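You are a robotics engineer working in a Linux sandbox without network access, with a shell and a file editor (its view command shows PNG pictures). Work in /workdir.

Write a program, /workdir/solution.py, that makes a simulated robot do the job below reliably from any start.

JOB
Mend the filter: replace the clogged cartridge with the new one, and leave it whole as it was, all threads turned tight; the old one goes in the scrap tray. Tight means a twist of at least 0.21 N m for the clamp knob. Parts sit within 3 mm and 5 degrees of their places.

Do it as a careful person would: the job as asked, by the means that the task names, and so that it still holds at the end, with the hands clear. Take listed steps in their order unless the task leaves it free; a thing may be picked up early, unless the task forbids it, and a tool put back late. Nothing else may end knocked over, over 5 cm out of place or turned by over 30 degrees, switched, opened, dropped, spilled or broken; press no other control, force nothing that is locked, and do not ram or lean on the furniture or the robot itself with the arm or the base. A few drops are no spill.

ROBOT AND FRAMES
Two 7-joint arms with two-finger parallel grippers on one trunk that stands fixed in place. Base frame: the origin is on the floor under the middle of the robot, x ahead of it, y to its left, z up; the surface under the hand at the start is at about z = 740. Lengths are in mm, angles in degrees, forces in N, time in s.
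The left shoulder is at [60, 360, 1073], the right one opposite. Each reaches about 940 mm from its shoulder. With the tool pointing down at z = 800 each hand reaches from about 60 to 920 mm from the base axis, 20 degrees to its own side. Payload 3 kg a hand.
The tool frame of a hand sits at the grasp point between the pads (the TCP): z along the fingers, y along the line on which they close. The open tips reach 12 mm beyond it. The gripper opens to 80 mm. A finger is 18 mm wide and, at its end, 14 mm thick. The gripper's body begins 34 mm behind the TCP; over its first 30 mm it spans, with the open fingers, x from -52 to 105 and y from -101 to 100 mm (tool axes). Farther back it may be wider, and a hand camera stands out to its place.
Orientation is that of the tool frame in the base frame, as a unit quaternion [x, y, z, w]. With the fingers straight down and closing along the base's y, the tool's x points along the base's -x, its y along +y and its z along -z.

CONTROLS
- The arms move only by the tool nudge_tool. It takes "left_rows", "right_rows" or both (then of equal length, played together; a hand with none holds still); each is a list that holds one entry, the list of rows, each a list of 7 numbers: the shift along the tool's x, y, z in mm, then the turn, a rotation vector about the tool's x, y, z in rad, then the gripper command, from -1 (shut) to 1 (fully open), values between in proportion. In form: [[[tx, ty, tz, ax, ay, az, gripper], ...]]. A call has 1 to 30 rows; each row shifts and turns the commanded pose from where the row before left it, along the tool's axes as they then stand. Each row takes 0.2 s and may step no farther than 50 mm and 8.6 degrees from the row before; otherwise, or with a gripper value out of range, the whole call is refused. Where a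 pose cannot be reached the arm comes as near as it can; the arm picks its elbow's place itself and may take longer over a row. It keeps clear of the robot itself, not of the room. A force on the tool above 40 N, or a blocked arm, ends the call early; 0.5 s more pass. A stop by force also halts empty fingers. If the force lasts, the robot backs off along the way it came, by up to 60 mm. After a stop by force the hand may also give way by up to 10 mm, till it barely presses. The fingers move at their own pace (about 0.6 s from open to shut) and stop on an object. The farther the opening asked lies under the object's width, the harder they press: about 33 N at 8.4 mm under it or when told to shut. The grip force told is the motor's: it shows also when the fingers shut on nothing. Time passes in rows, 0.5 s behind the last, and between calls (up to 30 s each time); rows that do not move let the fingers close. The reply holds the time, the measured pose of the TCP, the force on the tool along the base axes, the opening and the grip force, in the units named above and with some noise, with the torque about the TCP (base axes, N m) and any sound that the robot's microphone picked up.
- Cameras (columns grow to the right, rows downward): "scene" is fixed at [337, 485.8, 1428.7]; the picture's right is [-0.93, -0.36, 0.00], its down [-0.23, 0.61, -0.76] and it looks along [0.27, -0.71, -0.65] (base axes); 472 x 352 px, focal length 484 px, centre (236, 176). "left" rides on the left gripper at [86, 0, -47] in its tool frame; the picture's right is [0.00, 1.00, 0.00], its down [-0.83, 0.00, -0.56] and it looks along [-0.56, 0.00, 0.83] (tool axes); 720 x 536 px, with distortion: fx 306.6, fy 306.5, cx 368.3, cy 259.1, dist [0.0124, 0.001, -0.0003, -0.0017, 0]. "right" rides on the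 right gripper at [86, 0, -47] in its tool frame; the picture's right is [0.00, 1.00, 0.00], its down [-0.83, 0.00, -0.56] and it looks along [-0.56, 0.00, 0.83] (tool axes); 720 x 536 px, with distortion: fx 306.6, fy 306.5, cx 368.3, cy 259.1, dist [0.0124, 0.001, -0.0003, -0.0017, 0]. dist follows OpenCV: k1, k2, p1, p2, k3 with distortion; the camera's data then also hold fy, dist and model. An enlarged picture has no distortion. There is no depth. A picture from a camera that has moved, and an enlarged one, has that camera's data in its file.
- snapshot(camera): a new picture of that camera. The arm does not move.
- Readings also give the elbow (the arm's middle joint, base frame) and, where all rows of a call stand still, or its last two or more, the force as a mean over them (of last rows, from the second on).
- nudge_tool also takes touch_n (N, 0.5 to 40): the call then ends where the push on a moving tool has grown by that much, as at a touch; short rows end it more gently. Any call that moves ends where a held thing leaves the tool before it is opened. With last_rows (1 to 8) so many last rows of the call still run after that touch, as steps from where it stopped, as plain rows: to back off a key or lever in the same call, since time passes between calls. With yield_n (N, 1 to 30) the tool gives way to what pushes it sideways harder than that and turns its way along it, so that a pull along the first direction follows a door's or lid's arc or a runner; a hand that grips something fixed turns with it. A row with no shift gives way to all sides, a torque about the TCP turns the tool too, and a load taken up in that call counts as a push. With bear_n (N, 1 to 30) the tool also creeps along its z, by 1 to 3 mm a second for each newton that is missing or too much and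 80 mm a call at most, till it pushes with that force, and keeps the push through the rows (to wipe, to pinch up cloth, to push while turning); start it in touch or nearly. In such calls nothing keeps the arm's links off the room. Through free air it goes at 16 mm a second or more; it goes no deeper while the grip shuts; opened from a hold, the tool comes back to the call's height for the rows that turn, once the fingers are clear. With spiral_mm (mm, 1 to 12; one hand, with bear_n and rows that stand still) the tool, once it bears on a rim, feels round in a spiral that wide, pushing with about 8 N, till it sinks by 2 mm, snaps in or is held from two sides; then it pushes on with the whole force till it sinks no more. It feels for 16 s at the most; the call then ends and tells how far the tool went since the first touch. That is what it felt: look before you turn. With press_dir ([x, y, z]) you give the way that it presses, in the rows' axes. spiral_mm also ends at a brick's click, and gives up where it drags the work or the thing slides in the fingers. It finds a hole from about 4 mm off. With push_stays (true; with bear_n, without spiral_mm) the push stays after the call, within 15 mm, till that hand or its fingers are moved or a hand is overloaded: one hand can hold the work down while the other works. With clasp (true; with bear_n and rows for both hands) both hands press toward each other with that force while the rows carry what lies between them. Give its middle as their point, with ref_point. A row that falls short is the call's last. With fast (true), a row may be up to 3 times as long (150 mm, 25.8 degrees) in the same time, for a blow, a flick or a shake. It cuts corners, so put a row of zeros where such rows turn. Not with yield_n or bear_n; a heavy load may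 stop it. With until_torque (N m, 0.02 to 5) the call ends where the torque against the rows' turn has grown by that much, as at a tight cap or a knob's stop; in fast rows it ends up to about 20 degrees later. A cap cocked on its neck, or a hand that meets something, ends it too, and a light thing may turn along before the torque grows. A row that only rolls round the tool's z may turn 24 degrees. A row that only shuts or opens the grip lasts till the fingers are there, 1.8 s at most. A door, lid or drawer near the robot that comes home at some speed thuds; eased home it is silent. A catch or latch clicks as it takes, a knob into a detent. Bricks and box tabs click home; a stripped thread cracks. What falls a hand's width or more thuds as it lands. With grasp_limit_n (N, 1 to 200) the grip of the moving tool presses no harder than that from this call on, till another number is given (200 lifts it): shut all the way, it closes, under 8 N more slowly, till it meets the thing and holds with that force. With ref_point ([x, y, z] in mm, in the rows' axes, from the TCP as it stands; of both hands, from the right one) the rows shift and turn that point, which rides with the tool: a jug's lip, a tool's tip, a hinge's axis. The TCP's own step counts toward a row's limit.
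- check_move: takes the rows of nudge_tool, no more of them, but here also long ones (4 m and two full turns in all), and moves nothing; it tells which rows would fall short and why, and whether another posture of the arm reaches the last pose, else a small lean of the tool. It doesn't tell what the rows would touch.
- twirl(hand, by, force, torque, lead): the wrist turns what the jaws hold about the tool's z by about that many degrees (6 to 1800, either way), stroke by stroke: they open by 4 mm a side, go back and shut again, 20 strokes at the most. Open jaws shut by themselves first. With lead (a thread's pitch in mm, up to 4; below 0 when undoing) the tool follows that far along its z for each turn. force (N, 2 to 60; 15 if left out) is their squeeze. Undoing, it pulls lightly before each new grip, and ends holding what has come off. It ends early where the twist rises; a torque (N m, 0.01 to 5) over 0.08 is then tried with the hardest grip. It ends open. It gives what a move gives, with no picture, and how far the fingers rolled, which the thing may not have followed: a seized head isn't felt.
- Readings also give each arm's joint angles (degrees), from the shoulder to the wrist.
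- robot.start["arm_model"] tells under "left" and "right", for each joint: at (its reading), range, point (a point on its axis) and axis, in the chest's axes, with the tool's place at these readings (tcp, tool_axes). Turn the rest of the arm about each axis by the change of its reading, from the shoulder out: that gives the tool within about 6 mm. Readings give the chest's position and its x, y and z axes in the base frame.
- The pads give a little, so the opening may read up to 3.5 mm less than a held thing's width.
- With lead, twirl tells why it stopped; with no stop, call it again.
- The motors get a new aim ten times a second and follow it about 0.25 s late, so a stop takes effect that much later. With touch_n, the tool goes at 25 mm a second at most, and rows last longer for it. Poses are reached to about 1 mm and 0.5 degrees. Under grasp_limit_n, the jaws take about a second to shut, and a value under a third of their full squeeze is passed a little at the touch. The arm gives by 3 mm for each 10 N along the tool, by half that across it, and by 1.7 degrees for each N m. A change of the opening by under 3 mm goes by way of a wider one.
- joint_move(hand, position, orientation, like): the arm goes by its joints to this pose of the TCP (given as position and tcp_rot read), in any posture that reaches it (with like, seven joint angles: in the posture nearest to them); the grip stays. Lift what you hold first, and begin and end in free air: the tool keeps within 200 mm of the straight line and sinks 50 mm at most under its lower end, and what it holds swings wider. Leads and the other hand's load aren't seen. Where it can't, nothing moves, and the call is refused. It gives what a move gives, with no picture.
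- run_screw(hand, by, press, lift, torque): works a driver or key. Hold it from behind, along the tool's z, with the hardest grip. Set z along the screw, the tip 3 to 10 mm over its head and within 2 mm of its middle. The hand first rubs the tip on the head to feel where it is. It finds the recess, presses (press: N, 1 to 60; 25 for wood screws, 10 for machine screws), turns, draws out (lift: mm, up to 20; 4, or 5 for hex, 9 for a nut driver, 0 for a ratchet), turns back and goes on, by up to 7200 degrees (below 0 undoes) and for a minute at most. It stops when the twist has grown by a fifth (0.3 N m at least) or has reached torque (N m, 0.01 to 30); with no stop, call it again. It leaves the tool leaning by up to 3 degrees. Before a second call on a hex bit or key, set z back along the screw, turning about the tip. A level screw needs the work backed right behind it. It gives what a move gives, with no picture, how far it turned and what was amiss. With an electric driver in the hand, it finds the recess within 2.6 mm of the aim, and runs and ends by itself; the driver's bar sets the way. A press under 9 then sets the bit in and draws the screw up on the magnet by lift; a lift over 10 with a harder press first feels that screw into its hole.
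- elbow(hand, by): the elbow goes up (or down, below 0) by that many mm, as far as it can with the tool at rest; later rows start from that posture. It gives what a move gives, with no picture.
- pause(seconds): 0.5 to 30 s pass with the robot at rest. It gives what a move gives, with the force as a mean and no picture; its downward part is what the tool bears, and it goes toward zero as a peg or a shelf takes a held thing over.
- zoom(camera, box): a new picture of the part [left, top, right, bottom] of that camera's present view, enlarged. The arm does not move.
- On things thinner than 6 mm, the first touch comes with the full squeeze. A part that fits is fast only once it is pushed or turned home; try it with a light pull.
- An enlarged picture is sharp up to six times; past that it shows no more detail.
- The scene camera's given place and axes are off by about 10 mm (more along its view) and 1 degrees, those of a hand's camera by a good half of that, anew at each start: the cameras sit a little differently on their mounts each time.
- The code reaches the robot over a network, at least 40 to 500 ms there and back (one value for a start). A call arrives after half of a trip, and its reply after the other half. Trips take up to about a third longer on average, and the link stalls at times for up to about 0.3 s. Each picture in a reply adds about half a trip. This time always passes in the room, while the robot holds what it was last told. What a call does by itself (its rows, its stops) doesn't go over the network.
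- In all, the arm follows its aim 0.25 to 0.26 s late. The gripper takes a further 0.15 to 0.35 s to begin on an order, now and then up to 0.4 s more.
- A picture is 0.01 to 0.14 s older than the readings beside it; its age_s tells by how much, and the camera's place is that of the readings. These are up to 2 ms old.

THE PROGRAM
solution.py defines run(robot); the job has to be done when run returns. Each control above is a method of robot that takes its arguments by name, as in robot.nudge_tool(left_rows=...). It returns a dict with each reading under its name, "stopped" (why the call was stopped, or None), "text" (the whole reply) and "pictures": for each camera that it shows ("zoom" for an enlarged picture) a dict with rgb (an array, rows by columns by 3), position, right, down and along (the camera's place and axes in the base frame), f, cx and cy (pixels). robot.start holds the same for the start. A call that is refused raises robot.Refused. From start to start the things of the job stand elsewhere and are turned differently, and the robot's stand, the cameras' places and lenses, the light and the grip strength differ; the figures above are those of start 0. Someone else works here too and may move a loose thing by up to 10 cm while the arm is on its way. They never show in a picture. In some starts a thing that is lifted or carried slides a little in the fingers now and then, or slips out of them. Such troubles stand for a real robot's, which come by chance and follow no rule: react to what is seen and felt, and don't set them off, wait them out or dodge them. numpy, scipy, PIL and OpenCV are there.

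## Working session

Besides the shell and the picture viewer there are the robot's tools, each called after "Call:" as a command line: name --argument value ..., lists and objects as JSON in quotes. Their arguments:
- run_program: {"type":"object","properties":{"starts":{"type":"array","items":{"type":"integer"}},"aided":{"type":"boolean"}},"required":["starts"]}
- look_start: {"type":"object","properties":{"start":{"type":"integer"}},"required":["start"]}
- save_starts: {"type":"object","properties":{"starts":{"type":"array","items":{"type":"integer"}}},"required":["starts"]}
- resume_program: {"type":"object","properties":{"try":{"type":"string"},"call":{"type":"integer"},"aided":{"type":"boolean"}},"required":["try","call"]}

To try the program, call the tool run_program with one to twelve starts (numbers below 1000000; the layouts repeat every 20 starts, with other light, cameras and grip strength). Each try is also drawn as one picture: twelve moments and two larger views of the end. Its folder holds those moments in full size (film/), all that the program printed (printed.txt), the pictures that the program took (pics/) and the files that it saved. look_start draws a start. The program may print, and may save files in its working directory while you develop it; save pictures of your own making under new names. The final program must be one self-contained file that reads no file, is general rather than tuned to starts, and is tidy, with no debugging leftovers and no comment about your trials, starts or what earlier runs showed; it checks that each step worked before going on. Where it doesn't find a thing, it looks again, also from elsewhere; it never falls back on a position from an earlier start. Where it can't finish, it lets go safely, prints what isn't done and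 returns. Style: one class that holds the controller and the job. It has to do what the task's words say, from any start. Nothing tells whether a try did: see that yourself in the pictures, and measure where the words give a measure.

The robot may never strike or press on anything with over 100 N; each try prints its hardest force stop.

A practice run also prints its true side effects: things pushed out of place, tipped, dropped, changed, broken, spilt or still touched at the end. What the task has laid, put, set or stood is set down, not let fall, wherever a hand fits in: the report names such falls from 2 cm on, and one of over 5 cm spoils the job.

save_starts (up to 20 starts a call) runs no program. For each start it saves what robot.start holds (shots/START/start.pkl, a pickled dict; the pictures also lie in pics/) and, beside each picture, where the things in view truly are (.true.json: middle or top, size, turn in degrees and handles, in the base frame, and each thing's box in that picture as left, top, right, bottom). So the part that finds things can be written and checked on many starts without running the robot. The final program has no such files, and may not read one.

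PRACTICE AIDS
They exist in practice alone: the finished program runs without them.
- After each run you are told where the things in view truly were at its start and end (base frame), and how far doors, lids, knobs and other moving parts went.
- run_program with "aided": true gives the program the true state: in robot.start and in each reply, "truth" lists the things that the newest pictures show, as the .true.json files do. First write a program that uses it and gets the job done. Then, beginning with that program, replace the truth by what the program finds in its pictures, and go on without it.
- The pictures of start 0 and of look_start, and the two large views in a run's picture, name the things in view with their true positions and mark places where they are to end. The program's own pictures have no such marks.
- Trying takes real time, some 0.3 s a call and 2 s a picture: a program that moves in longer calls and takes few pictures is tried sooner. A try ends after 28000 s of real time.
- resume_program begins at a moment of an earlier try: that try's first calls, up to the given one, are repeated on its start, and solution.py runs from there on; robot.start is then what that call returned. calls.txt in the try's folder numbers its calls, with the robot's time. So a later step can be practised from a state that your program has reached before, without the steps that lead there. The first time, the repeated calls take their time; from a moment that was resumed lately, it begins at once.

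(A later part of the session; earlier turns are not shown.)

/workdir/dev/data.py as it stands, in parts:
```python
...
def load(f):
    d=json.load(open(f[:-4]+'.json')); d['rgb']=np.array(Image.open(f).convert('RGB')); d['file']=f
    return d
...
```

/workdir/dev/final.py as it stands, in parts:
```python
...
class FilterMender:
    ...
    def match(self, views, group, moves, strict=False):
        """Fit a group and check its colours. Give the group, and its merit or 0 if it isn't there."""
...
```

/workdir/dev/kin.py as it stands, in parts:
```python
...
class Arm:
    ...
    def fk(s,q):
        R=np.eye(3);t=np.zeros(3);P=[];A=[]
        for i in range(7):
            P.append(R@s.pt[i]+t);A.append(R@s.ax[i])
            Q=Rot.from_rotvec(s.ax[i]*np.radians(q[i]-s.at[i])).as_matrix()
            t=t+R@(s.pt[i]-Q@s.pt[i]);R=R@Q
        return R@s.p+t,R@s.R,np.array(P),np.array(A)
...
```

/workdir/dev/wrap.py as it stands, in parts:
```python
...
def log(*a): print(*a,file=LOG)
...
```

```bash
cd /workdir; cat dev/wrap.py; cat dev/plan2.py; cat dev/mk.sh dev/lg.sh dev/sm.sh
```

```text
# ---- development wrapper
import time, pickle, traceback, sys
np.set_printoptions(precision=1,suppress=True,linewidth=200)
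T0=time.time(); LOG=open('log.txt','w',buffering=1)
def log(*a): print(*a,file=LOG)
NAMES={'knob':'clamp knob','hood':'filter hood','plate':'pressure plate','old':'clogged cartridge','new':'new cartridge','base':'filter base','tray':'scrap tray'}
class Dev(FilterMender):
    n=0; T={}; depth=0
    def call(s,name,**k):
        s.n+=1
        r=super().call(name,**k)
        for t in r.get('truth',[]): s.T[t['name']]=dict(t,n=s.n)
        f=sys._getframe(1); who=[]
        while f and f.f_code.co_name!='attempt':
            if f.f_code.co_name not in('play','w','call','snap'): who.append(f.f_code.co_name)
            f=f.f_back
        who='<'.join(who[:3])
        if name=='snapshot':
            h=k['camera']; p=dict(r['pictures'][h]); p.pop('rgb')
            pickle.dump(dict(hand=h,pic=p,pos=s.pose(h),width=s.read(h,'width'),truth=r.get('truth',[]),who=who,me={a:b for a,b in s.__dict__.items() if a in('things','stack','held','tray','hand','astray','mounting','bench_tone')}),open(f's{s.n:04d}.pkl','wb'))
            log(s.n,'snap',h,who); return r
        if name=='check_move': log(s.n,'check',list(k),r['text'][:150]); return r
        h=next((x for x in SIDE if x+'_rows' in k),k.get('hand',s.hand)); p,R=s.pose(h)
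        ex=[l[:130] for l in r['text'].split('\n') if not l.startswith(('left_','right_','chest','clock','left joints','right joints','stops so far'))]
        ex=[e.replace('the force on the tool changed by as much as was asked','TOUCH') for e in ex]
        log(s.n,f"t{r['clock']:.0f} W{time.time()-T0:.0f}",who,h[0],p,s.angles(R).round(0),'F',np.array(r.get(h+'_mean force',r[h+'_wrist_force'])),'Tz',r[h+'_torque'][2],'w',r[h+'_width'],*ex,'j',np.round(r[h+'_joint angles']).astype(int))
        return r
    def err(s,name):
        t=s.T.get(NAMES[name])
        if not t or t['n']!=s.n: return ''
        foot=s.tray[0] if name=='tray' else s.things[name][0]
        return 'ERR',foot-[*t['centre'][:2],t['foot_top_z'][0]],'tilt',t.get('tilt')
    def fit(s,*a):
        r=super().fit(*a); s.share=r[1]; return r
    def coloured(s,*a):
        s.col=super().coloured(*a); return s.col
    def match(s,views,group,moves,strict=False):
        r=super().match(views,group,moves,strict)
        if not strict or r[1]: log('    match',*group,'strict'*strict,round(s.share,2),round(s.col,2),'OK' if r[1] else 'NO',next(iter(r[0].values()))[0])
        return r
    def locate(s,name,views):
        r=super().locate(name,views); log('   locate',name,r,s.things[name][0],*s.err(name)); return r
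    def locate_tray(s,views):
        r=super().locate_tray(views); log('   tray',r,s.tray and s.tray[0],*(s.err('tray') if r else '')); return r
    def measure_load(s,view):
        super().measure_load(view); log('   load',s.held[0],s.held[1],*s.err(s.held[0]))
    def on_rod(s,name,h):
        r=super().on_rod(name,h); log('   on_rod',name,r,s.things[name][0],*s.err(name)); return r
    def map_room(s):
        super().map_room(); pickle.dump({k:v for k,v in s.__dict__.items() if k not in('robot','state')},open('survey.pkl','wb'))
    def wring(s):
        r=super().wring(); log('   WRING',r); return r
    def recover(s):
        log('RECOVER',s.astray,s.stack)
        try: super().recover()
        except RuntimeError as e: log('MISHAP in recover',e); raise
    def attempt(s,step,*a):
        def w(*a):
            log('STEP',step.__name__,*a); s.phase=step.__name__
            try: return step(*a)
            except RuntimeError as e: log('MISHAP',e); print('mishap:',step.__name__,*a,s.n,str(e)[:70]); raise
        return super().attempt(w,*a)
    def detect_fallen(s,name,views):
        r=super().detect_fallen(name,views); t=s.T.get(NAMES[name],{}); f,a=s.things[name]
        log('   fallen',name,len(views),r,f+a[:,2]*PARTS[name]['solids'][-1][2]/2,'axis',a[:,2].round(2).tolist(),'TRUE',t.get('centre'),t.get('tilt'),t.get('n')); return r
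    def grips(s,name):
        g=list(super().grips(name))
        for x in sorted(g,key=lambda g:-g[0])[:2]: log('   grip',round(x[0],1),*x[1:3],round(x[3]),round(x[4]))
        return g
    def plan_hold(s):
        r=super().plan_hold(); log('   plan',r); return r
    def hood_reversed(s,v):
        r=super().hood_reversed(v); log('   reversed',r); return r
    drops=None; phase=None
    def travel(s,point,yaw,tilt=0.):
        if s.state['clock']>3000: raise SystemError('dev time cap')
        if s.drops is None:
            b=s.things['base'][0]; k=min(PLAN,key=lambda k:np.hypot(*(b[:2]-k)))
            s.drops={(n,p):l for n,p,l in PLAN[k]} if np.hypot(*(b[:2]-k))<5 else {}; log('DROPS',s.drops); s.rng=np.random.default_rng(int(b[0]*100))
        key=s.held and (s.held[0],s.phase)
        if key in s.drops and s.apart(s.aim[s.hand][0],point)>60 and s.upright(s.things[s.held[0]][1]):
            lean=s.drops.pop(key); h=s.hand; name=key[0]; log('INJECT',key,lean); base=s.things['base'][0]
            if lean=='low':
                body=s.body(80); height=PARTS[name]['grip']*0.64+PARTS[name]['solids'][0][0]*0.77+8
                spot=s.free_spot([h],[(0,-50)])+height*UP
                for _ in range(200):
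                    p=np.r_[spot+[*s.rng.uniform(-30,30,2),0],s.rng.uniform(-180,180),-50]
                    if s.room_at(h,body,p)>12: break
                else: p=np.r_[spot,s.best_yaw(spot,name,[(0,-50)])[0],-50]
                super().travel(p,p[3],-50); s.feel(h,p,10); s.jaws(h,80); s.move(h,s.over(h,960),15)
            elif lean=='near':
                u=s.unit((s.free_spot([h])-base)*[1,1,0]); p=base+u*(PARTS[name]['solids'][-1][0]*0+70)
                super().travel(p,s.aimed(h)[3]); s.move(h,s.over(h,912)); s.jaws(h,50)
            else:
                if lean: s.move(h,np.r_[s.over(h,s.aim[h][0][2]+10),s.aimed(h)[3],-lean])
                st=s.aimed(h); rows=s.rows(h,s.waypoints(h,st,np.r_[point[:2],st[2:]],20,7.5)); k=max(1,int(s.rng.uniform(.45,.75)*len(rows)))
                for r in rows[max(k-3,0):]: r[6]=80
                with contextlib.suppress(RuntimeError): s.play(h,rows[:k+1])
            s.jaws(h,0); raise RuntimeError('injected drop')
        return super().travel(point,yaw,tilt)
PLAN={(0,0):[]}
def run(robot):
    try: Dev(robot).run()
    except Exception: log(traceback.format_exc()); raise
class Dev(Dev):
    fuse=None; left=3; rr=None
    def hold(s,name):
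        super().hold(name)
        if s.rr is None: s.rr=np.random.default_rng(int(abs(s.mounting['left'][0])*1e6))
        s.fuse=int(s.rr.integers(14,42)) if s.left>0 and s.rr.random()<0.45 and s.upright(s.things[name][1]) else None
    def play(s,hand,rows,**o):
        if s.held and s.fuse is not None and hand==s.hand and 'bear_n' not in o:
            if s.fuse<len(rows):
                k=s.fuse; s.fuse=None; s.left-=1; name=s.held[0]
                rows=[np.array(r,float) for r in rows[:k+3]]
                for r in rows[max(k-2,0):]: r[6]=s.read(hand,'width')+12
                with contextlib.suppress(RuntimeError): super().play(hand,rows)
                log('INJECT',name,s.phase,s.pose(hand)[0]); s.jaws(hand,0)
                if s.read(hand,'width')>10: s.jaws(hand,80); s.move(hand,s.over(hand,1030),12); s.jaws(hand,0)
                raise RuntimeError('drop '+name)
            s.fuse-=len(rows)
        return super().play(hand,rows,**o)
cat /workdir/dev/final.py /workdir/dev/wrap.py > /workdir/solution.py; python3 -m pyflakes /workdir/dev/final.py 2>/dev/null; python3 -c "import ast;ast.parse(open('/workdir/solution.py').read())"
# usage: lg.sh run from to [width]
awk -v a=$2 -v b=$3 '/^[0-9]+ /{n=$1} n>=a && n<=b' /workdir/runs/$1/log.txt | grep -v " snap " | sed -E 's/  +/ /g; s/\[ /[/g; s/stopped in row/row/; s/\((left|right) hand\)//; s/TOUCH.* j \[/TOUCH j [/; s/move<//; s/ W[0-9]+//' | cut -c1-${4:-170}
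# usage: sm.sh RUNPREFIX
cd /workdir/runs; for d in $1_*; do echo ${d#*start} "T:" $(grep -E 'W[0-9]+ wring' $d/log.txt | grep -o 'Tz [-0-9.]*' | awk '{print $2}' | tail -5) "| n" $(grep -c -E 'W[0-9]+ wring' $d/log.txt) "| leant" $(grep -c -E "leant" $d/log.txt) "|" $(grep -o "heard: [a-z]*" $d/log.txt | sort | uniq -c) "| spirals" $(grep -c -E "W[0-9]+ thread_on" $d/log.txt) "| NO" $(grep -c " NO " $d/log.txt) "| searches" $(grep -c "snap.*search\|fallen" $d/log.txt); done
```

```bash
cd /workdir; grep -n -E "STEP|MISHAP|INJECT|RECOVER|plan" runs/026_start319/log.txt; sh dev/lg.sh 026_start319 340 400 260
```

```text
1:STEP survey
27:STEP remove knob
30:   plan ('right', np.float64(65.1624920058126), False)
131:STEP remove hood
159:STEP remove plate
176:INJECT plate remove [754.6 124.8 901.3]
178:MISHAP drop plate
179:RECOVER {'plate'} ['old']
197:STEP remove plate
198:STEP scrap
219:INJECT old scrap [ 566.7 -124.5  967.6]
221:MISHAP drop old
222:RECOVER {'old'} []
240:STEP scrap
241:STEP mount new
257:INJECT new mount [596.1 100.  991.2]
259:MISHAP drop new
260:RECOVER {'new'} []
283:STEP mount new
391:STEP mount plate
432:STEP mount hood
473:STEP mount knob
512:STEP tighten
516:   plan ('left', np.float64(-123.59154245622146), False)
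534:MISHAP the right hand can't reach
535:RECOVER set() ['new', 'plate', 'hood', 'knob']
539:MISHAP in recover the right hand can't reach
540:RECOVER set() ['new', 'plate', 'hood', 'knob']
543:MISHAP in recover the right hand can't reach
544:RECOVER set() ['new', 'plate', 'hood', 'knob']
547:MISHAP in recover the right hand can't reach
548:RECOVER set() ['new', 'plate', 'hood', 'knob']
556:STEP tighten
558:   plan ('left', np.float64(-123.59488968589804), False)
574:MISHAP the right hand can't reach
575:RECOVER set() ['new', 'plate', 'hood', 'knob']
578:MISHAP in recover the right hand can't reach
579:RECOVER set() ['new', 'plate', 'hood', 'knob']
582:MISHAP in recover the right hand can't reach
583:RECOVER set() ['new', 'plate', 'hood', 'knob']
586:MISHAP in recover the right hand can't reach
587:RECOVER set() ['new', 'plate', 'hood', 'knob']
590:MISHAP in recover the right hand can't reach
591:RECOVER set() ['new', 'plate', 'hood', 'knob']
594:MISHAP in recover the right hand can't reach
340 t748 settle<thread_on l [541.6 39.7 925.8] [13. -0.] F [0.1 -0.2 -0.1] Tz 0.02 w 31.5 j [64 18 -31 120 14 44 38]
341 t751 thread_on<mount l [541.9 40.5 914.5] [13. -0.] F [1.3 0.6 0.3] Tz -0.02 w 31.5 row 10 : TOUCH j [63 20 -30 120 14 43 37]
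342 t752 jaws<release<mount l [541.3 39.3 914.2] [13. 0.] F [0.8 0.5 0.1] Tz 0.01 w 47.5 j [63 20 -30 120 14 43 37]
343 t754 release<mount l [541.2 39.1 937.6] [13. -0.] F [-0.3 0.1 0.2] Tz 0.0 w 47.5 j [64 17 -31 120 12 46 39]
 match base new plate hood 0.83 0.95 OK [542.7 39.4 740. ]
 locate base True [542.7 39.4 740. ] ERR [0.7 -0.6 0. ] tilt 0
 match knob 0.86 0.91 OK [543.1 39.8 888.1]
 on_rod knob True [543.1 39.8 889. ] ERR [1.1 -0.2 0. ] tilt 0
STEP tighten
345 t756 go_high<rest l [542.3 40.3 1059.7] [13. -0.] F [-0.2 0.1 0.6] Tz 0.0 w 47.5 j [64 7 -32 113 4 61 44]
346 t759 go_high<rest l [419.5 399.7 1149.8] [0. -0.] F [-0.5 0.3 0.5] Tz 0.0 w 47.5 j [45 -48 -38 139 -28 83 21]
347 check ['left_rows'] every row is in reach
 plan ('left', np.float64(-123.59154245622146), False)
348 t763 hold_base<tighten l [576. 88.6 1062.3] [56. -82.] F [0.1 -0.6 0.3] Tz -0.02 w 79.4 j [40 34 -40 98 81 120 44]
349 t770 feel<hold_base l [573.6 85.7 917. ] [56. -82.] F [0.8 -0.4 0.5] Tz -0.02 w 79.4 j [37 49 -36 97 83 118 32]
350 t773 feel<hold_base l [573.6 85.9 864.8] [56. -82.] F [0.1 -0. -0.2] Tz 0.0 w 79.4 j [36 55 -35 94 85 117 29]
 match base new plate hood knob 0.75 0.93 OK [541.7 38.4 740. ]
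 locate base True [541.7 38.4 740. ] ERR [-0.3 -1.6 0. ] tilt 0
352 t777 feel<hold_base l [556. 60.1 815.1] [56. -82.] F [0.1 0.1 -0.1] Tz 0.01 w 79.4 j [37 59 -32 94 87 114 26]
353 t780 feel<hold_base l [545.4 42.9 793.2] [56. -82.] F [-0.1 0.4 -0.3] Tz -0.02 w 79.4 j [38 61 -30 93 88 111 25]
354 t781 settle<hold_base l [546.2 43.7 794.9] [56. -82.] F [0.2 0. 0.2] Tz -0.01 w 79.4 j [38 61 -30 94 88 111 26]
355 t783 settle<hold_base l [545.6 45.3 794.9] [56. -82.] F [0.1 0.2 0. ] Tz -0.04 w 79.4 j [38 61 -30 94 88 111 25]
356 t784 jaws<grip<hold_base l [545.5 45.3 794.8] [56. -82.] F [-0.3 -0. -0. ] Tz 0.0 w 65.4 j [38 61 -30 94 88 111 25]
357 t788 travel<travel r [543.3 37.5 935.4] [25. -0.] F [0.6 0.7 -0.1] Tz -0.01 w 40.1 j [18 24 23 109 -12 50 22]
358 t790 reach_knob<tighten r [543.5 37.2 935.5] [25. -0.] F [0. 0.2 0.1] Tz 0.0 w 40.1 j [18 24 23 109 -12 50 22]
 match base new plate hood knob 0.79 0.92 OK [541.8 39.9 740. ]
 locate base True [541.8 39.9 740. ] ERR [-0.2 -0.1 0. ] tilt 0
360 t794 reach_knob<tighten r [543.1 38.7 936.6] [136. -0.] F [-0.2 0.3 0.2] Tz 0.02 w 40.1 right hand out of reach, approached as far as the arm can: row 16 (row 16: the arm would meet the other arm; short by 0.0 mm and 4 j [3 28 40 108 -23 52 -82]
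MISHAP the right hand can't reach
RECOVER set() ['new', 'plate', 'hood', 'knob']
361 t796 let_go<recover<recover r [543. 38.8 936.7] [136. -0.] F [0. -0.1 0.1] Tz 0.0 w 40.1 j [3 28 40 108 -23 52 -82]
362 t797 let_go<recover r [543. 38.8 936.7] [136. -0.] F [0.1 0.1 0.2] Tz 0.0 w 40.1 j [3 28 40 108 -23 52 -82]
363 t798 go_high<rest r [542.9 38.7 949.4] [136. -0.] F [0.1 0.6 -0.1] Tz 0.0 w 40.1 right hand out of reach, approached as far as the arm can: row 1 (row 1: the arm would meet the other arm; short by 18.0 mm and 0. j [3 27 41 108 -22 53 -82]
MISHAP in recover the right hand can't reach
RECOVER set() ['new', 'plate', 'hood', 'knob']
364 t800 let_go<recover<recover r [542.9 38.9 949.6] [136. -0.] F [-0.1 0.1 0.1] Tz 0.02 w 40.1 j [3 27 41 108 -22 53 -82]
365 t801 go_high<rest r [542.9 38.9 949.5] [136. -0.] F [-0.7 -0.8 0. ] Tz 0.02 w 40.1 right hand out of reach, approached as far as the arm can: row 1 (row 1: the arm would meet the other arm; short by 36.0 mm and 0. j [3 27 41 108 -22 53 -82]
MISHAP in recover the right hand can't reach
RECOVER set() ['new', 'plate', 'hood', 'knob']
366 t803 let_go<recover<recover r [542.9 38.9 949.5] [136. -0.] F [-0. 0. -0.2] Tz 0.0 w 40.1 j [3 27 41 108 -22 53 -82]
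367 t804 go_high<rest r [542.9 38.9 949.5] [136. -0.] F [-0.8 0. -0.8] Tz -0.01 w 40.1 right hand out of reach, approached as far as the arm can: row 1 (row 1: the arm would meet the other arm; short by 36.0 mm and 0. j [3 27 41 108 -22 53 -82]
MISHAP in recover the right hand can't reach
RECOVER set() ['new', 'plate', 'hood', 'knob']
368 t806 let_go<recover<recover r [542.9 38.9 949.5] [136. -0.] F [-0.1 -0. 0.2] Tz 0.04 w 40.1 j [3 27 41 108 -22 53 -82]
369 t808 go_high<rest r [543.6 37. 1058.6] [136. -0.] F [-0.3 0. 0.9] Tz 0.02 w 40.1 j [0 19 44 102 -15 66 -87]
370 t813 go_high<rest r [421.3 -404.5 1150.3] [0. 0.] F [-0. -0.4 0.1] Tz 0.0 w 40.1 j [-36 -39 23 140 15 77 -21]
371 t814 jaws<free_base<let_go l [545.5 45.3 794.8] [56. -82.] F [0.1 0.1 0.5] Tz 0.01 w 79.5 j [39 61 -32 94 89 112 25]
372 t817 free_base<let_go l [576.8 88.5 862.5] [56. -82.] F [0.1 -0.4 0.4] Tz 0.01 w 79.5 j [36 56 -35 93 85 117 29]
373 t820 free_base<let_go l [576.5 87.3 1061.6] [56. -82.] F [-0. 0.1 0.4] Tz -0.03 w 79.5 j [40 34 -41 98 82 120 45]
374 t824 go_high<rest l [421.6 401.4 1151.2] [0. -0.] F [0. 0.2 0.5] Tz -0.03 w 79.5 j [47 -49 -40 139 -29 84 22]
STEP tighten
375 check ['left_rows'] every row is in reach
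 plan ('left', np.float64(-123.59488968589804), False)
376 t828 hold_base<tighten l [575.1 85.9 1063.9] [56. -82.] F [0.4 -0.9 -0.3] Tz 0.0 w 79.5 j [42 35 -43 99 82 121 45]
377 t834 feel<hold_base l [575.2 87.8 916.7] [56. -82.] F [-0.4 1.1 0. ] Tz 0.03 w 79.5 j [38 50 -38 96 84 119 32]
378 t838 feel<hold_base l [573.8 87.6 863.7] [56. -82.] F [-0.3 -0.1 -0.1] Tz -0.02 w 79.5 j [36 56 -36 93 86 118 29]
 match base new plate hood knob 0.74 0.97 OK [541.8 38.5 740. ]
 locate base True [541.8 38.5 740. ] ERR [-0.2 -1.5 0. ] tilt 0
380 t841 feel<hold_base l [556.3 61.4 814.4] [56. -82.] F [0. -0. 0.4] Tz -0.01 w 79.5 j [38 60 -34 93 88 115 27]
381 t844 feel<hold_base l [545.4 44.2 793.3] [56. -82.] F [-0.1 0.2 0.2] Tz 0.0 w 79.5 j [40 62 -33 93 90 113 26]
382 t846 settle<hold_base l [545.4 44.2 793.4] [56. -82.] F [-0.3 -0.4 0.3] Tz 0.02 w 79.5 j [40 62 -33 93 90 113 26]
383 t847 settle<hold_base l [547.2 45.2 794. ] [56. -82.] F [-0.1 -0. -0.2] Tz -0.01 w 79.5 j [40 62 -33 93 90 114 26]
384 t848 settle<hold_base l [546.4 45.8 794.3] [56. -82.] F [-0.3 0.1 -0.3] Tz -0.01 w 79.5 j [40 62 -33 93 90 114 26]
385 t849 settle<hold_base l [546.3 45.9 794.2] [56. -82.] F [0.1 -0.1 -0.1] Tz -0.02 w 79.5 j [40 62 -33 93 90 114 26]
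386 t851 settle<hold_base l [546. 44.8 795.2] [56. -82.] F [-0.1 0.1 0. ] Tz -0.02 w 79.5 j [40 62 -33 93 90 114 26]
387 t852 jaws<grip<hold_base l [546.3 44.8 795.3] [56. -82.] F [-1. 0.8 1.4] Tz -0.04 w 65.4 j [40 62 -33 93 90 114 26]
388 t856 travel<travel r [541.8 32.5 940.7] [24. 0.] F [-0.1 0.2 -0.1] Tz 0.0 w 40.1 right hand out of reach, approached as far as the arm can: row 13 (row 13: the arm would meet the other arm; short by 6.0 mm and 0 j [-8 32 52 109 -30 54 34]
MISHAP the right hand can't reach
RECOVER set() ['new', 'plate', 'hood', 'knob']
389 t859 let_go<recover<recover r [541.7 32.6 940.5] [24. 0.] F [0.1 0.1 0.1] Tz -0.03 w 40.1 j [-8 32 52 109 -30 54 34]
390 t860 go_high<rest r [541.9 33.4 940.5] [24. -0.] F [0.1 0.2 1.2] Tz -0.01 w 40.1 right hand out of reach, approached as far as the arm can: row 1 (row 1: the arm would meet the other arm; short by 39.0 mm and 0. j [-7 32 52 109 -30 54 34]
MISHAP in recover the right hand can't reach
RECOVER set() ['new', 'plate', 'hood', 'knob']
391 t862 let_go<recover<recover r [541.9 33.3 940.6] [24. -0.] F [-0. 0. 0.1] Tz -0.02 w 40.1 j [-7 32 52 109 -30 54 34]
392 t863 go_high<rest r [541.9 33.3 940.6] [24. 0.] F [0.8 -0.2 -0.3] Tz 0.01 w 40.1 right hand out of reach, approached as far as the arm can: row 1 (row 1: the arm would meet the other arm; short by 39.0 mm and 0. j [-7 32 52 109 -30 54 34]
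MISHAP in recover the right hand can't reach
RECOVER set() ['new', 'plate', 'hood', 'knob']
393 t866 let_go<recover<recover r [541.9 33.3 940.6] [24. 0.] F [-0. -0. 0.1] Tz -0.04 w 40.1 j [-7 32 52 109 -30 54 34]
394 t866 go_high<rest r [541.9 33.3 940.6] [24. 0.] F [0.1 -0.2 0. ] Tz 0.02 w 40.1 right hand out of reach, approached as far as the arm can: row 1 (row 1: the arm would meet the other arm; short by 39.0 mm and 0. j [-7 32 52 109 -30 54 34]
MISHAP in recover the right hand can't reach
RECOVER set() ['new', 'plate', 'hood', 'knob']
395 t869 let_go<recover<recover r [541.9 33.3 940.6] [24. 0.] F [-0.1 -0.2 -0. ] Tz 0.03 w 40.1 j [-7 32 52 109 -30 54 34]
396 t870 go_high<rest r [541.9 33.4 940.6] [24. 0.] F [0.4 0.5 -0.4] Tz -0.02 w 40.1 right hand out of reach, approached as far as the arm can: row 1 (row 1: the arm would meet the other arm; short by 39.0 mm and 0. j [-7 32 52 109 -30 54 34]
MISHAP in recover the right hand can't reach
RECOVER set() ['new', 'plate', 'hood', 'knob']
397 t872 let_go<recover<recover r [541.9 33.4 940.6] [24. 0.] F [0.1 -0. 0. ] Tz 0.0 w 40.1 j [-7 32 52 109 -30 54 34]
398 t872 go_high<rest r [541.9 33.3 940.6] [24. 0.] F [-0.1 0.1 0.1] Tz 0.0 w 40.1 right hand out of reach, approached as far as the arm can: row 1 (row 1: the arm would meet the other arm; short by 40.0 mm and 0. j [-7 32 52 109 -30 54 34]
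MISHAP in recover the right hand can't reach
399 t875 let_go<run<run r [541.9 33.3 940.6] [24. -0.] F [-0.1 -0.1 0.1] Tz 0.0 w 40.1 j [-7 32 52 109 -30 54 34]
400 t876 go_high<rest r [541.9 33.3 940.6] [24. 0.] F [0.3 -0.3 0.3] Tz -0.02 w 40.1 right hand out of reach, approached as far as the arm can: row 1 (row 1: the arm would meet the other arm; short by 42.0 mm and 0. j [-7 32 52 109 -30 54 34]
```

```bash
cd /workdir; cat dev/kin.py; sed -n 1,12p runs/026_start319/calls.txt | cut -c1-200; ls runs/026_start319 | grep -v pkl; ls runs/026_start319/film; sh dev/lg.sh 026_start319 14 40 260; grep -h "meet the other" runs/*/log.txt | wc -l; grep -l "meet the other" runs/*/log.txt
```

```text
import pickle,numpy as np,json
from scipy.spatial.transform import Rotation as Rot
np.set_printoptions(precision=0,suppress=True,linewidth=170)
class Arm:
    def __init__(s,m,chest):
        s.at=np.array(m['at']); s.lim=np.array(m['range']); s.pt=np.array(m['point'])+chest; s.ax=np.array(m['axis']); s.ax/=np.linalg.norm(s.ax,axis=1)[:,None]
        s.p=np.array(m['tcp'])+chest; s.R=Rot.from_matrix(np.array(m['tool_axes']).T).as_matrix()
    def fk(s,q):
        R=np.eye(3);t=np.zeros(3);P=[];A=[]
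        for i in range(7):
            P.append(R@s.pt[i]+t);A.append(R@s.ax[i])
            Q=Rot.from_rotvec(s.ax[i]*np.radians(q[i]-s.at[i])).as_matrix()
            t=t+R@(s.pt[i]-Q@s.pt[i]);R=R@Q
        return R@s.p+t,R@s.R,np.array(P),np.array(A)
    def ik(s,p,R,q,n=60,null=0.0):
        q=np.array(q,float); mid=s.lim.mean(1); half=(s.lim[:,1]-s.lim[:,0])/2
        for k in range(n):
            p0,R0,P,A=s.fk(q)
            e=np.r_[(p-p0)/300,Rot.from_matrix(R@R0.T).as_rotvec()]
            J=np.r_[np.cross(A,p0-P).T/300,A.T]
            Ji=J.T@np.linalg.inv(J@J.T+1e-3*np.eye(6))
            d=Ji@e
            if null and k<n-10: d+=(np.eye(7)-Ji@J)@(-null*((q-mid)/half)**3)
            d*=min(1,0.3/max(1e-9,np.abs(d).max()))
            q=np.clip(q+np.degrees(d),s.lim[:,0],s.lim[:,1])
        return q,np.linalg.norm(e)*300
def side(phi,th):
    z=np.array([np.cos(np.radians(phi))*np.cos(np.radians(th)),np.sin(np.radians(phi))*np.cos(np.radians(th)),-np.sin(np.radians(th))])
    y=np.cross(z,[0,0,1]); y/=np.linalg.norm(y); return np.c_[np.cross(y,z),y,z]
if __name__=='__main__':
    st=pickle.load(open('shots/0/start.pkl','rb'))
    a=Arm(st['arm_model']['left'],np.array(st['chest position']))
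    rng=np.random.default_rng(0)
    for c in [(636,-99),(484,-108),(556,2),(642,130),(544,151),(612,286),(484,108)]:
        for phi in (-120,-90,-70,-50,-30,-10,10):
            R=side(phi,12); p=np.array([*c,792.]); best=[]
            for k in range(8):
                q,e=a.ik(p,R,np.clip(a.at+rng.normal(0,1,7)*[30,20,40,20,90,30,90],a.lim[:,0],a.lim[:,1]),60,0.3)
                if e<1: best.append((np.minimum(q-a.lim[:,0],a.lim[:,1]-q).min(),k,q))
            if best:
                m,_,q=max(best); P=a.fk(q)[2]; print(c,phi,int(m),q,'elbow',P[3],'wrist',P[4])
            else: print(c,phi,'none')
1 2.4 s nudge_tool
2 4.3 s nudge_tool
3 4.5 s snapshot
4 7.2 s nudge_tool
5 7.3 s snapshot
6 10.3 s nudge_tool
7 10.4 s snapshot
8 14.0 s nudge_tool
9 14.2 s snapshot
10 17.1 s nudge_tool
11 17.2 s snapshot
12 22.2 s nudge_tool
calls.txt
film
film.png
log.txt
pics
printed.txt
solution.py
00_0s.png
01_48s.png
02_72s.png
03_117s.png
04_153s.png
05_219s.png
06_276s.png
07_384s.png
08_476s.png
09_662s.png
10_780s.png
11_876s.png
15 t28 go_high<lookouts r [558.3 -59.4 1070.5] [-55. 0.] F [0.2 0.5 0.1] Tz 0.01 w 79.8 j [17 6 14 112 -2 63 87]
17 t31 go_high<lookouts r [499.7 -130.3 1091.8] [5. -25.] F [-0.6 -0.4 -0.1] Tz -0.01 w 79.8 j [12 5 13 106 7 92 19]
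19 t34 go_high<lookouts r [560.2 -229.7 1080. ] [80. 15.] F [0.1 -0.2 -0.1] Tz -0.01 w 79.8 j [10 -8 0 128 17 56 -79]
21 t38 go_high<lookouts r [619.3 -118.3 1060.6] [140. -0.] F [0.4 0.1 -0. ] Tz -0.02 w 79.8 j [17 11 7 106 -2 63 -116]
 match base old plate hood knob strict 0.77 0.9 OK [540.2 45.3 740. ]
 match new strict 0.87 1.0 OK [648.9 155.6 740. ]
 tray True [567.4 -124.4 740. ] ERR [0.4 -0.4 0. ] tilt 0
STEP remove knob
23 t48 go_high<rest r [420.1 -401.7 1149.6] [-0. 0.] F [-0.4 -0.2 0. ] Tz -0.02 w 79.8 j [-6 -36 0 141 0 75 -6]
24 check ['right_rows'] every row is in reach
 plan ('right', np.float64(65.1624920058126), False)
25 t53 hold_base<unscrew r [516.3 -7.5 1064.4] [-115. -82.] F [0.3 0.3 -0. ] Tz 0.0 w 79.8 j [8 -4 22 141 132 50 32]
26 t60 feel<hold_base r [516.1 -6.4 917.7] [-115. -82.] F [0.4 0. -0.4] Tz -0.01 w 79.8 j [8 19 20 139 136 60 12]
27 t63 feel<hold_base r [517.4 -5.9 863.9] [-115. -82.] F [0. 0. -0.2] Tz 0.0 w 79.8 j [8 28 18 136 136 64 6]
 match base old plate hood knob 0.64 0.89 OK [540.1 45.2 740. ]
 locate base True [540.1 45.2 740. ] ERR [0.1 -0.8 0. ] tilt 0
29 t67 feel<hold_base r [529.3 20.5 814.8] [-115. -82.] F [-0.3 0. -0. ] Tz 0.02 w 79.8 j [11 38 18 128 137 64 2]
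30 t70 feel<hold_base r [537.1 37.9 794.5] [-115. -82.] F [0. -0.2 0.1] Tz -0.04 w 79.8 j [12 43 17 123 138 63 1]
31 t72 jaws<grip<hold_base r [537. 38. 794.6] [-115. -82.] F [0.1 0.1 0.1] Tz -0.02 w 65.4 j [12 43 17 123 138 63 1]
DROPS {}
32 t75 travel<travel l [539.5 46.2 936.9] [-18. 0.] F [0.7 -0.7 -0.4] Tz 0.0 w 40.2 j [-2 17 36 121 -14 45 25]
33 t77 reach_knob<unscrew l [539.7 46.4 937. ] [-18. 0.] F [-0.2 -0. -0. ] Tz -0.01 w 40.2 j [-2 17 36 121 -14 45 25]
 match base old plate hood knob 0.69 0.96 OK [540.6 44.5 740. ]
 locate base True [540.6 44.5 740. ] ERR [-0.4 -1.5 0. ] tilt 0
35 t83 reach_knob<unscrew l [539.7 45.2 937. ] [162. -0.] F [0. 0.1 0.1] Tz -0.01 w 40.2 j [-27 30 64 119 -35 52 -141]
 match base old plate hood knob 0.71 0.98 OK [540.5 45.1 740. ]
 locate base True [540.5 45.1 740. ] ERR [0.5 -0.9 0. ] tilt 0
37 t84 settle<reach_knob l [540.4 45.1 936.7] [162. -0.] F [-0. -0.2 -0.1] Tz -0.05 w 40.2 j [-27 31 64 119 -35 52 -141]
38 t88 feel<reach_knob l [539.9 45.8 906.6] [162. -0.] F [-0.2 0.1 0. ] Tz 0.0 w 40.2 j [-24 33 60 120 -39 49 -139]
39 t89 settle<reach_knob l [541.3 45. 906.8] [162. -0.] F [-0. -0.1 0.2] Tz 0.01 w 40.2 j [-24 33 60 120 -39 49 -139]
40 t90 settle<reach_knob l [540.7 44.5 906.8] [162. -0.] F [0.1 -0.1 0.2] Tz 0.0 w 40.2 j [-24 33 60 120 -39 49 -139]
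15
runs/016_start14/log.txt
runs/016_start17/log.txt
runs/026_start319/log.txt
```

```bash
cd /workdir; cat > dev/arms.py <<'E'
import sys,re,glob,pickle,numpy as np
sys.path.insert(0,'dev')
from kin import Arm
st=pickle.load(open('shots/0/start.pkl','rb'))
A={h[0]:Arm(st['arm_model'][h],np.array(st['chest position'])) for h in('left','right')}
def chain(h,q):
    p,R,P,ax=A[h].fk(q)
    pts=[P[1],P[3],P[4],P[6],p]
    return pts
def dense(pts): return np.vstack([np.linspace(a,b,12) for a,b in zip(pts,pts[1:])])
np.set_printoptions(precision=0,suppress=True,linewidth=200)
if __name__=='__main__':
  for f in sorted(sum((glob.glob(f'runs/{a}*/log.txt') for a in sys.argv[1:]),[])):
    q={}; best={}; step=None
    for l in open(f):
        if l.startswith('STEP'): step=l.split()[1]
        m=re.match(r'(\d+) t\d+ W\d+ (\S+) ([lr]) .* j \[(.*)\]',l)
        if not m: continue
        q[m[3]]=np.array(m[4].split(),float)
        if len(q)==2:
            c={h:chain(h,q[h]) for h in q}
            # upper arm + forearm only
            a,b=(dense(c[h][:3]) for h in 'lr')
            d=np.linalg.norm(a[:,None]-b,axis=2).min()
            if d<best.get(step,(1e9,))[0]: best[step]=(d,m[1],c['l'][1],c['r'][1],q['l'],q['r'])
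    for s in('remove','tighten'):
        if s in best: b=best[s]; print(f[5:-8],s[:3],int(b[0]),b[1],'el',b[2],'er',b[3],b[4][:3],b[5][:3])
E
python3 dev/arms.py 023 025 026
```

```text
023_start200 rem 313 81 el [ 361.  278. 1169.] er [ 255. -274. 1321.] [10. 59. 20.] [23. 26.  2.]
023_start200 tig 280 294 el [ 364.  282. 1164.] er [ 169.  -87. 1216.] [ 9. 60. 21.] [-96. -59. 106.]
023_start201 rem 289 49 el [ 326.  313. 1256.] er [ 214. -233. 1332.] [ 4. 42. 20.] [42. 23. -6.]
023_start201 tig 319 281 el [ 347.  329. 1226.] er [ 247. -276. 1327.] [ 1. 48. 18.] [15. 25. 23.]
023_start202 rem 266 39 el [ 320.  393. 1268.] er [ 250. -141. 1224.] [-12.  39.  15.] [51. 48. -7.]
023_start202 tig 275 267 el [ 316.  393. 1273.] er [ 278. -171. 1225.] [-12.  38.  15.] [37. 48. 14.]
023_start203 rem 301 40 el [ 352.  333. 1216.] er [ 246. -219. 1301.] [ 0. 50. 19.] [39. 31. -5.]
023_start203 tig 316 291 el [ 350.  331. 1221.] er [ 285. -275. 1293.] [ 1. 49. 17.] [12. 34. 26.]
023_start204 rem 309 49 el [ 354.  289. 1195.] er [ 229. -255. 1332.] [ 9. 54. 17.] [34. 23. -5.]
023_start204 tig 331 277 el [ 357.  292. 1190.] er [ 258. -308. 1328.] [ 8. 55. 18.] [ 5. 25. 25.]
023_start205 rem 319 43 el [ 333.  268. 1227.] er [ 161. -305. 1379.] [13. 48. 20.] [22.  6.  9.]
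023_start205 tig 320 283 el [ 338.  267. 1217.] er [ 161. -305. 1379.] [13. 50. 20.] [23.  6.  8.]
023_start206 rem 287 43 el [ 342.  351. 1237.] er [ 243. -197. 1289.] [-4. 46. 20.] [44. 34. -7.]
023_start206 tig 317 272 el [ 349.  349. 1225.] er [ 284. -250. 1284.] [-2. 48. 15.] [19. 36. 22.]
023_start207 rem 293 44 el [ 331.  351. 1255.] er [ 218. -211. 1317.] [-3. 42. 16.] [44. 27. -2.]
023_start207 tig 311 262 el [ 335.  350. 1249.] er [ 254. -254. 1313.] [-2. 43. 14.] [20. 29. 24.]
023_start208 rem 331 72 el [ 219.  332. 1357.] er [ 332. -181. 1049.] [12. 15. -4.] [27. 81. 26.]
023_start208 tig 295 323 el [ 190.  147. 1283.] er [ 329. -179. 1033.] [ 77.  44. -73.] [27. 84. 28.]
023_start209 rem 299 41 el [ 349.  270. 1196.] er [ 240. -264. 1328.] [12. 54. 20.] [30. 24. -5.]
023_start209 tig 308 273 el [ 345.  265. 1201.] er [ 268. -326. 1322.] [13. 53. 20.] [-2. 27. 30.]
023_start210 rem 320 67 el [ 217.  281. 1348.] er [ 361. -289. 1179.] [21. 18. 12.] [ 9. 57. 16.]
023_start210 tig 286 265 el [ 329.  301. 1248.] er [ 235. -233. 1318.] [12. 43.  1.] [32. 27. 10.]
023_start211 rem 294 64 el [ 360.  346. 1202.] er [ 229. -174. 1281.] [-3. 53. 21.] [ 56.  37. -26.]
023_start211 tig 310 299 el [ 360.  342. 1201.] er [ 268. -231. 1289.] [-2. 53. 20.] [30. 34.  5.]
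025_start212 rem 281 39 el [ 321.  354. 1270.] er [ 207. -195. 1314.] [-5. 39. 20.] [ 52.  28. -10.]
025_start212 tig 308 265 el [ 334.  368. 1250.] er [ 234. -224. 1314.] [-7. 43. 18.] [35. 28.  8.]
025_start213 rem 304 89 el [ 338.  284. 1226.] er [ 219. -287. 1349.] [10. 48. 19.] [18. 18. 14.]
025_start213 tig 250 306 el [ 336.  285. 1231.] er [  86.  -69. 1219.] [10. 47. 18.] [-79. -60. 100.]
025_start214 rem 294 93 el [ 348.  344. 1226.] er [ 258. -209. 1284.] [-2. 48. 18.] [38. 35. -2.]
025_start214 tig 296 314 el [ 348.  341. 1226.] er [ 274. -227. 1281.] [-1. 48. 17.] [29. 36.  9.]
025_start215 rem 287 51 el [ 342.  319. 1232.] er [ 238. -223. 1310.] [ 2. 47. 22.] [41. 29. -9.]
025_start215 tig 323 281 el [ 356.  327. 1206.] er [ 278. -290. 1306.] [ 1. 52. 20.] [ 8. 31. 28.]
025_start216 rem 305 50 el [ 194.  318. 1368.] er [ 339. -251. 1203.] [ 8. 11. 16.] [15. 53. 24.]
025_start216 tig 300 276 el [ 185.  306. 1370.] er [ 335. -247. 1208.] [22. 10.  2.] [16. 52. 23.]
025_start217 rem 278 76 el [ 341.  387. 1236.] er [ 251. -133. 1209.] [-11.  46.  19.] [ 57.  52. -26.]
025_start217 tig 302 318 el [ 255.  286. 1324.] er [ 342. -224. 1165.] [20. 25.  2.] [24. 59.  7.]
025_start218 rem 297 48 el [ 346.  266. 1201.] er [ 236. -267. 1332.] [13. 53. 19.] [29. 23. -3.]
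025_start218 tig 336 279 el [ 376.  332. 1152.] er [ 264. -326. 1326.] [-4. 64. 37.] [-2. 26. 30.]
025_start219 rem 293 66 el [ 209.  276. 1351.] er [ 323. -285. 1251.] [25. 17.  9.] [10. 43. 20.]
025_start219 tig 322 296 el [ 368.  361. 1181.] er [ 229. -239. 1325.] [-6. 57. 22.] [32. 25.  9.]
025_start220 rem 312 72 el [ 360.  274. 1169.] er [ 255. -274. 1321.] [11. 59. 19.] [23. 26.  2.]
025_start220 tig 274 302 el [ 361.  278. 1169.] er [ 168.  -92. 1225.] [10. 59. 20.] [-96. -57. 107.]
025_start222 rem 272 43 el [ 319.  398. 1268.] er [ 255. -145. 1223.] [-13.  39.  15.] [49. 48. -4.]
025_start222 tig 279 271 el [ 319.  398. 1268.] er [ 275. -166. 1224.] [-13.  39.  15.] [39. 48. 11.]
025_start224 rem 310 44 el [ 358.  299. 1191.] er [ 229. -255. 1332.] [ 6. 55. 21.] [34. 23. -5.]
025_start224 tig 315 309 el [ 357.  300. 1196.] er [ 231. -266. 1335.] [ 6. 54. 20.] [28. 22.  2.]
025_start228 rem 333 71 el [ 215.  338. 1360.] er [ 330. -177. 1048.] [ 8. 14.  0.] [28. 81. 25.]
025_start228 tig 309 284 el [ 192.  197. 1323.] er [ 334. -183. 1050.] [ 72.  32. -66.] [26. 81. 28.]
026_start300 rem 312 69 el [ 362.  277. 1164.] er [ 256. -279. 1321.] [10. 60. 21.] [21. 26.  4.]
026_start300 tig 303 360 el [ 359.  269. 1169.] er [ 246. -266. 1325.] [12. 59. 19.] [28. 25. -3.]
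026_start301 rem 284 68 el [ 326.  308. 1256.] er [ 222. -243. 1332.] [ 5. 42. 20.] [35. 23.  2.]
026_start301 tig 306 353 el [ 346.  324. 1226.] er [ 223. -245. 1332.] [ 2. 48. 18.] [34. 23.  3.]
026_start302 rem 267 40 el [ 319.  398. 1268.] er [ 243. -135. 1224.] [-13.  39.  15.] [ 54.  48. -11.]
026_start302 tig 289 406 el [ 316.  442. 1259.] er [ 268. -162. 1228.] [-26.  42.  28.] [42. 47.  6.]
026_start303 rem 290 252 el [ 355.  356. 1214.] er [ 207. -164. 1288.] [-6. 51. 25.] [ 64.  36. -34.]
026_start303 tig 275 744 el [ 318.  230. 1225.] er [ 249. -231. 1305.] [ 31.  48. -15.] [34. 30.  1.]
026_start305 rem 319 57 el [ 333.  268. 1227.] er [ 161. -306. 1379.] [13. 48. 20.] [20.  6. 11.]
026_start305 tig 323 327 el [ 338.  267. 1217.] er [ 169. -320. 1378.] [13. 50. 20.] [-3.  7. 34.]
026_start308 rem 335 76 el [ 215.  337. 1360.] er [ 332. -181. 1049.] [ 9. 14. -1.] [27. 81. 26.]
026_start308 tig 323 304 el [ 211.  323. 1360.] er [ 331. -179. 1050.] [ 20.  14. -12.] [27. 81. 28.]
026_start309 rem 297 39 el [ 348.  266. 1196.] er [ 238. -261. 1328.] [13. 54. 19.] [32. 24. -7.]
026_start312 rem 305 66 el [ 334.  366. 1251.] er [ 237. -228. 1314.] [-7. 43. 19.] [33. 28. 10.]
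026_start313 rem 298 60 el [ 338.  284. 1226.] er [ 205. -260. 1348.] [10. 48. 19.] [38. 18. -7.]
026_start313 tig 298 307 el [ 336.  285. 1231.] er [ 190. -245. 1350.] [10. 47. 18.] [ 51.  18. -20.]
026_start314 rem 284 98 el [ 341.  320. 1234.] er [ 256. -201. 1280.] [ 5. 46. 11.] [41. 36. -6.]
026_start314 tig 291 450 el [ 344.  323. 1229.] er [ 258. -209. 1284.] [ 4. 47. 12.] [38. 35. -2.]
026_start317 rem 264 133 el [ 335.  338. 1248.] er [ 278. -165. 1218.] [ 3. 43.  5.] [42. 49. -1.]
026_start319 rem 302 45 el [ 225.  292. 1347.] er [ 322. -280. 1250.] [13. 19. 21.] [12. 43. 17.]
026_start319 tig 252 357 el [ 330.  201. 1164.] er [ 238. -268. 1331.] [ 38.  61. -30.] [18. 24. 23.]
```

View /workdir/runs/026_start319/film/11_876s.png

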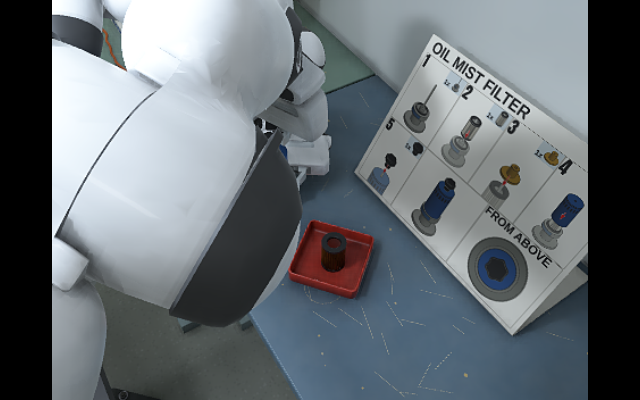

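```bash
cd /workdir; grep -h -E "go_high<rest" runs/02[356]*/log.txt | grep -E "\[ ?4[12][0-9]\.[0-9]* +-?(39|40)[0-9]\.[0-9]* +11[45]" | sed -E 's/.*rest[^ ]* ([lr]) .* j \[(.*)\]/\1 \2/' | python3 -c "
import sys,numpy as np
np.set_printoptions(precision=0,suppress=True,linewidth=200)
d={'l':[],'r':[]}
for l in sys.stdin:
    a=l.split(); d[a[0]].append(list(map(float,a[1:])))
for h in d:
    x=np.array(d[h]); print(h,len(x)); print(np.percentile(x,[0,5,25,50,75,95,100],axis=0))
"; grep -h -E "W[0-9]+ rest<" runs/*/log.txt | head; grep -n -E "STEP|MISHAP|INJECT|RECOVER|plan" runs/026_start303/log.txt
```

```text
l 158
[[-135.  -84.  -49.  134.  -54.   74.  -23.]
 [ -30.  -79.  -48.  135.  -52.   74.  -15.]
 [ -15.  -37.   -3.  140.   -3.   75.  -10.]
 [  -9.  -36.    2.  141.    2.   75.   -8.]
 [  -2.  -36.    7.  141.    4.   76.   -3.]
 [  80.  -35.   18.  141.    9.  108.   45.]
 [  84.   63.  141.  142.   17.  113.   48.]]
r 240
[[-136.  -58.  -28.  137.  -42.   74.  -43.]
 [-123.  -46.  -20.  139.  -28.   75.  -31.]
 [ -36.  -39.   -2.  140.   -3.   75.  -20.]
 [ -17.  -37.    9.  141.    4.   76.  -10.]
 [  -4.  -36.   24.  141.   14.   77.   -3.]
 [  18.   48.  135.  142.   25.   84.   20.]
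 [  29.   64.  142.  142.   38.   95.   35.]]
441 t1221 W1755 rest<free_base<leave_knob r [ 419.8 -400.1 1149.8] [0. 0.] F [-0.2 -0.6  0.5] Tz 0.01 w 39.8 j [-36 -40  24 140  15  77 -21]
246 t578 W832 rest<work_with<rescue r [ 420.  -400.1 1150.2] [ 0. -0.] F [-0.2 -0.9 -0.9] Tz 0.01 w 16.0 j [ -8 -36   1 141   1  75  -7]
353 t942 W1156 rest<recover<recover l [ 420.2  400.3 1150.1] [-0.  0.] F [ 0.5 -0.4 -0.4] Tz 0.0 w 72.3 j [ -8 -36   1 141   1  75  -7]
346 t741 W950 rest<free_base<leave_knob r [ 419.7 -399.7 1150.1] [ 0. -0.] F [ 0.4 -0.3  0.6] Tz 0.0 w 39.8 j [ -3 -36  -2 141  -2  75  -5]
329 t734 W931 rest<free_base<leave_knob r [ 419.5 -399.6 1150. ] [0. 0.] F [ 0.1  0.9 -0.5] Tz 0.01 w 40.5 j [ -4 -36  -2 141  -1  75  -5]
265 t621 W829 rest<hold_base<tighten r [ 419.8 -399.9 1150.2] [ 0. -0.] F [-0.3  0.6 -0.6] Tz -0.03 w 47.6 j [ 11 -37 -14 141  -9  76   2]
291 t646 W971 rest<free_base<leave_knob r [ 420.2 -400.2 1149.8] [-0.  0.] F [0.  0.2 0. ] Tz -0.03 w 39.8 j [ -8 -36   1 141   1  75  -7]
334 t731 W1058 rest<free_base<leave_knob r [ 419.6 -400.4 1150.3] [-0. -0.] F [-0.1  0.2  0.5] Tz 0.0 w 39.6 j [ -1 -36  -5 141  -3  75  -4]
246 t580 W775 rest<hold_base<tighten r [ 420.2 -399.7 1149.8] [-0. -0.] F [ 0.5 -0.6  0.4] Tz -0.02 w 47.6 j [ -8 -36   1 141   1  75  -7]
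275 t596 W812 rest<hold_base<tighten r [ 419.6 -400.1 1150.1] [ 0. -0.] F [-1.3 -0.9 -0.1] Tz 0.01 w 47.6 j [ -8 -36   1 141   1  75  -7]
1:STEP survey
27:STEP remove knob
30:   plan ('left', np.float64(-82.15754427904031), False)
108:MISHAP the knob is stuck
109:RECOVER set() ['old', 'plate', 'hood', 'knob']
115:STEP remove knob
117:   plan ('left', np.float64(-82.16865697856898), False)
230:MISHAP the knob doesn't come off its thread
231:RECOVER set() ['old', 'plate', 'hood', 'knob']
241:STEP remove knob
243:   plan ('left', np.float64(-82.26423240637658), False)
356:MISHAP the knob is stuck
357:RECOVER set() ['old', 'plate', 'hood', 'knob']
363:STEP remove knob
365:   plan ('left', np.float64(-76.92553299970538), False)
491:STEP remove hood
519:STEP remove plate
536:INJECT plate remove [ 665.3 -174.5  922.1]
538:MISHAP drop plate
539:RECOVER {'plate'} ['old']
557:STEP remove plate
558:STEP scrap
590:STEP mount new
608:INJECT new mount [626.7 108.5 993.2]
610:MISHAP drop new
611:RECOVER {'new'} []
629:STEP mount new
641:INJECT new mount [643.7 163.6 945.7]
643:MISHAP drop new
644:RECOVER {'new'} []
665:STEP mount new
765:MISHAP the left hand can't reach
766:RECOVER {'new'} []
791:STEP mount new
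829:STEP mount plate
871:STEP mount hood
907:STEP mount knob
946:STEP tighten
951:   plan ('left', np.float64(-82.13093968395486), False)
```

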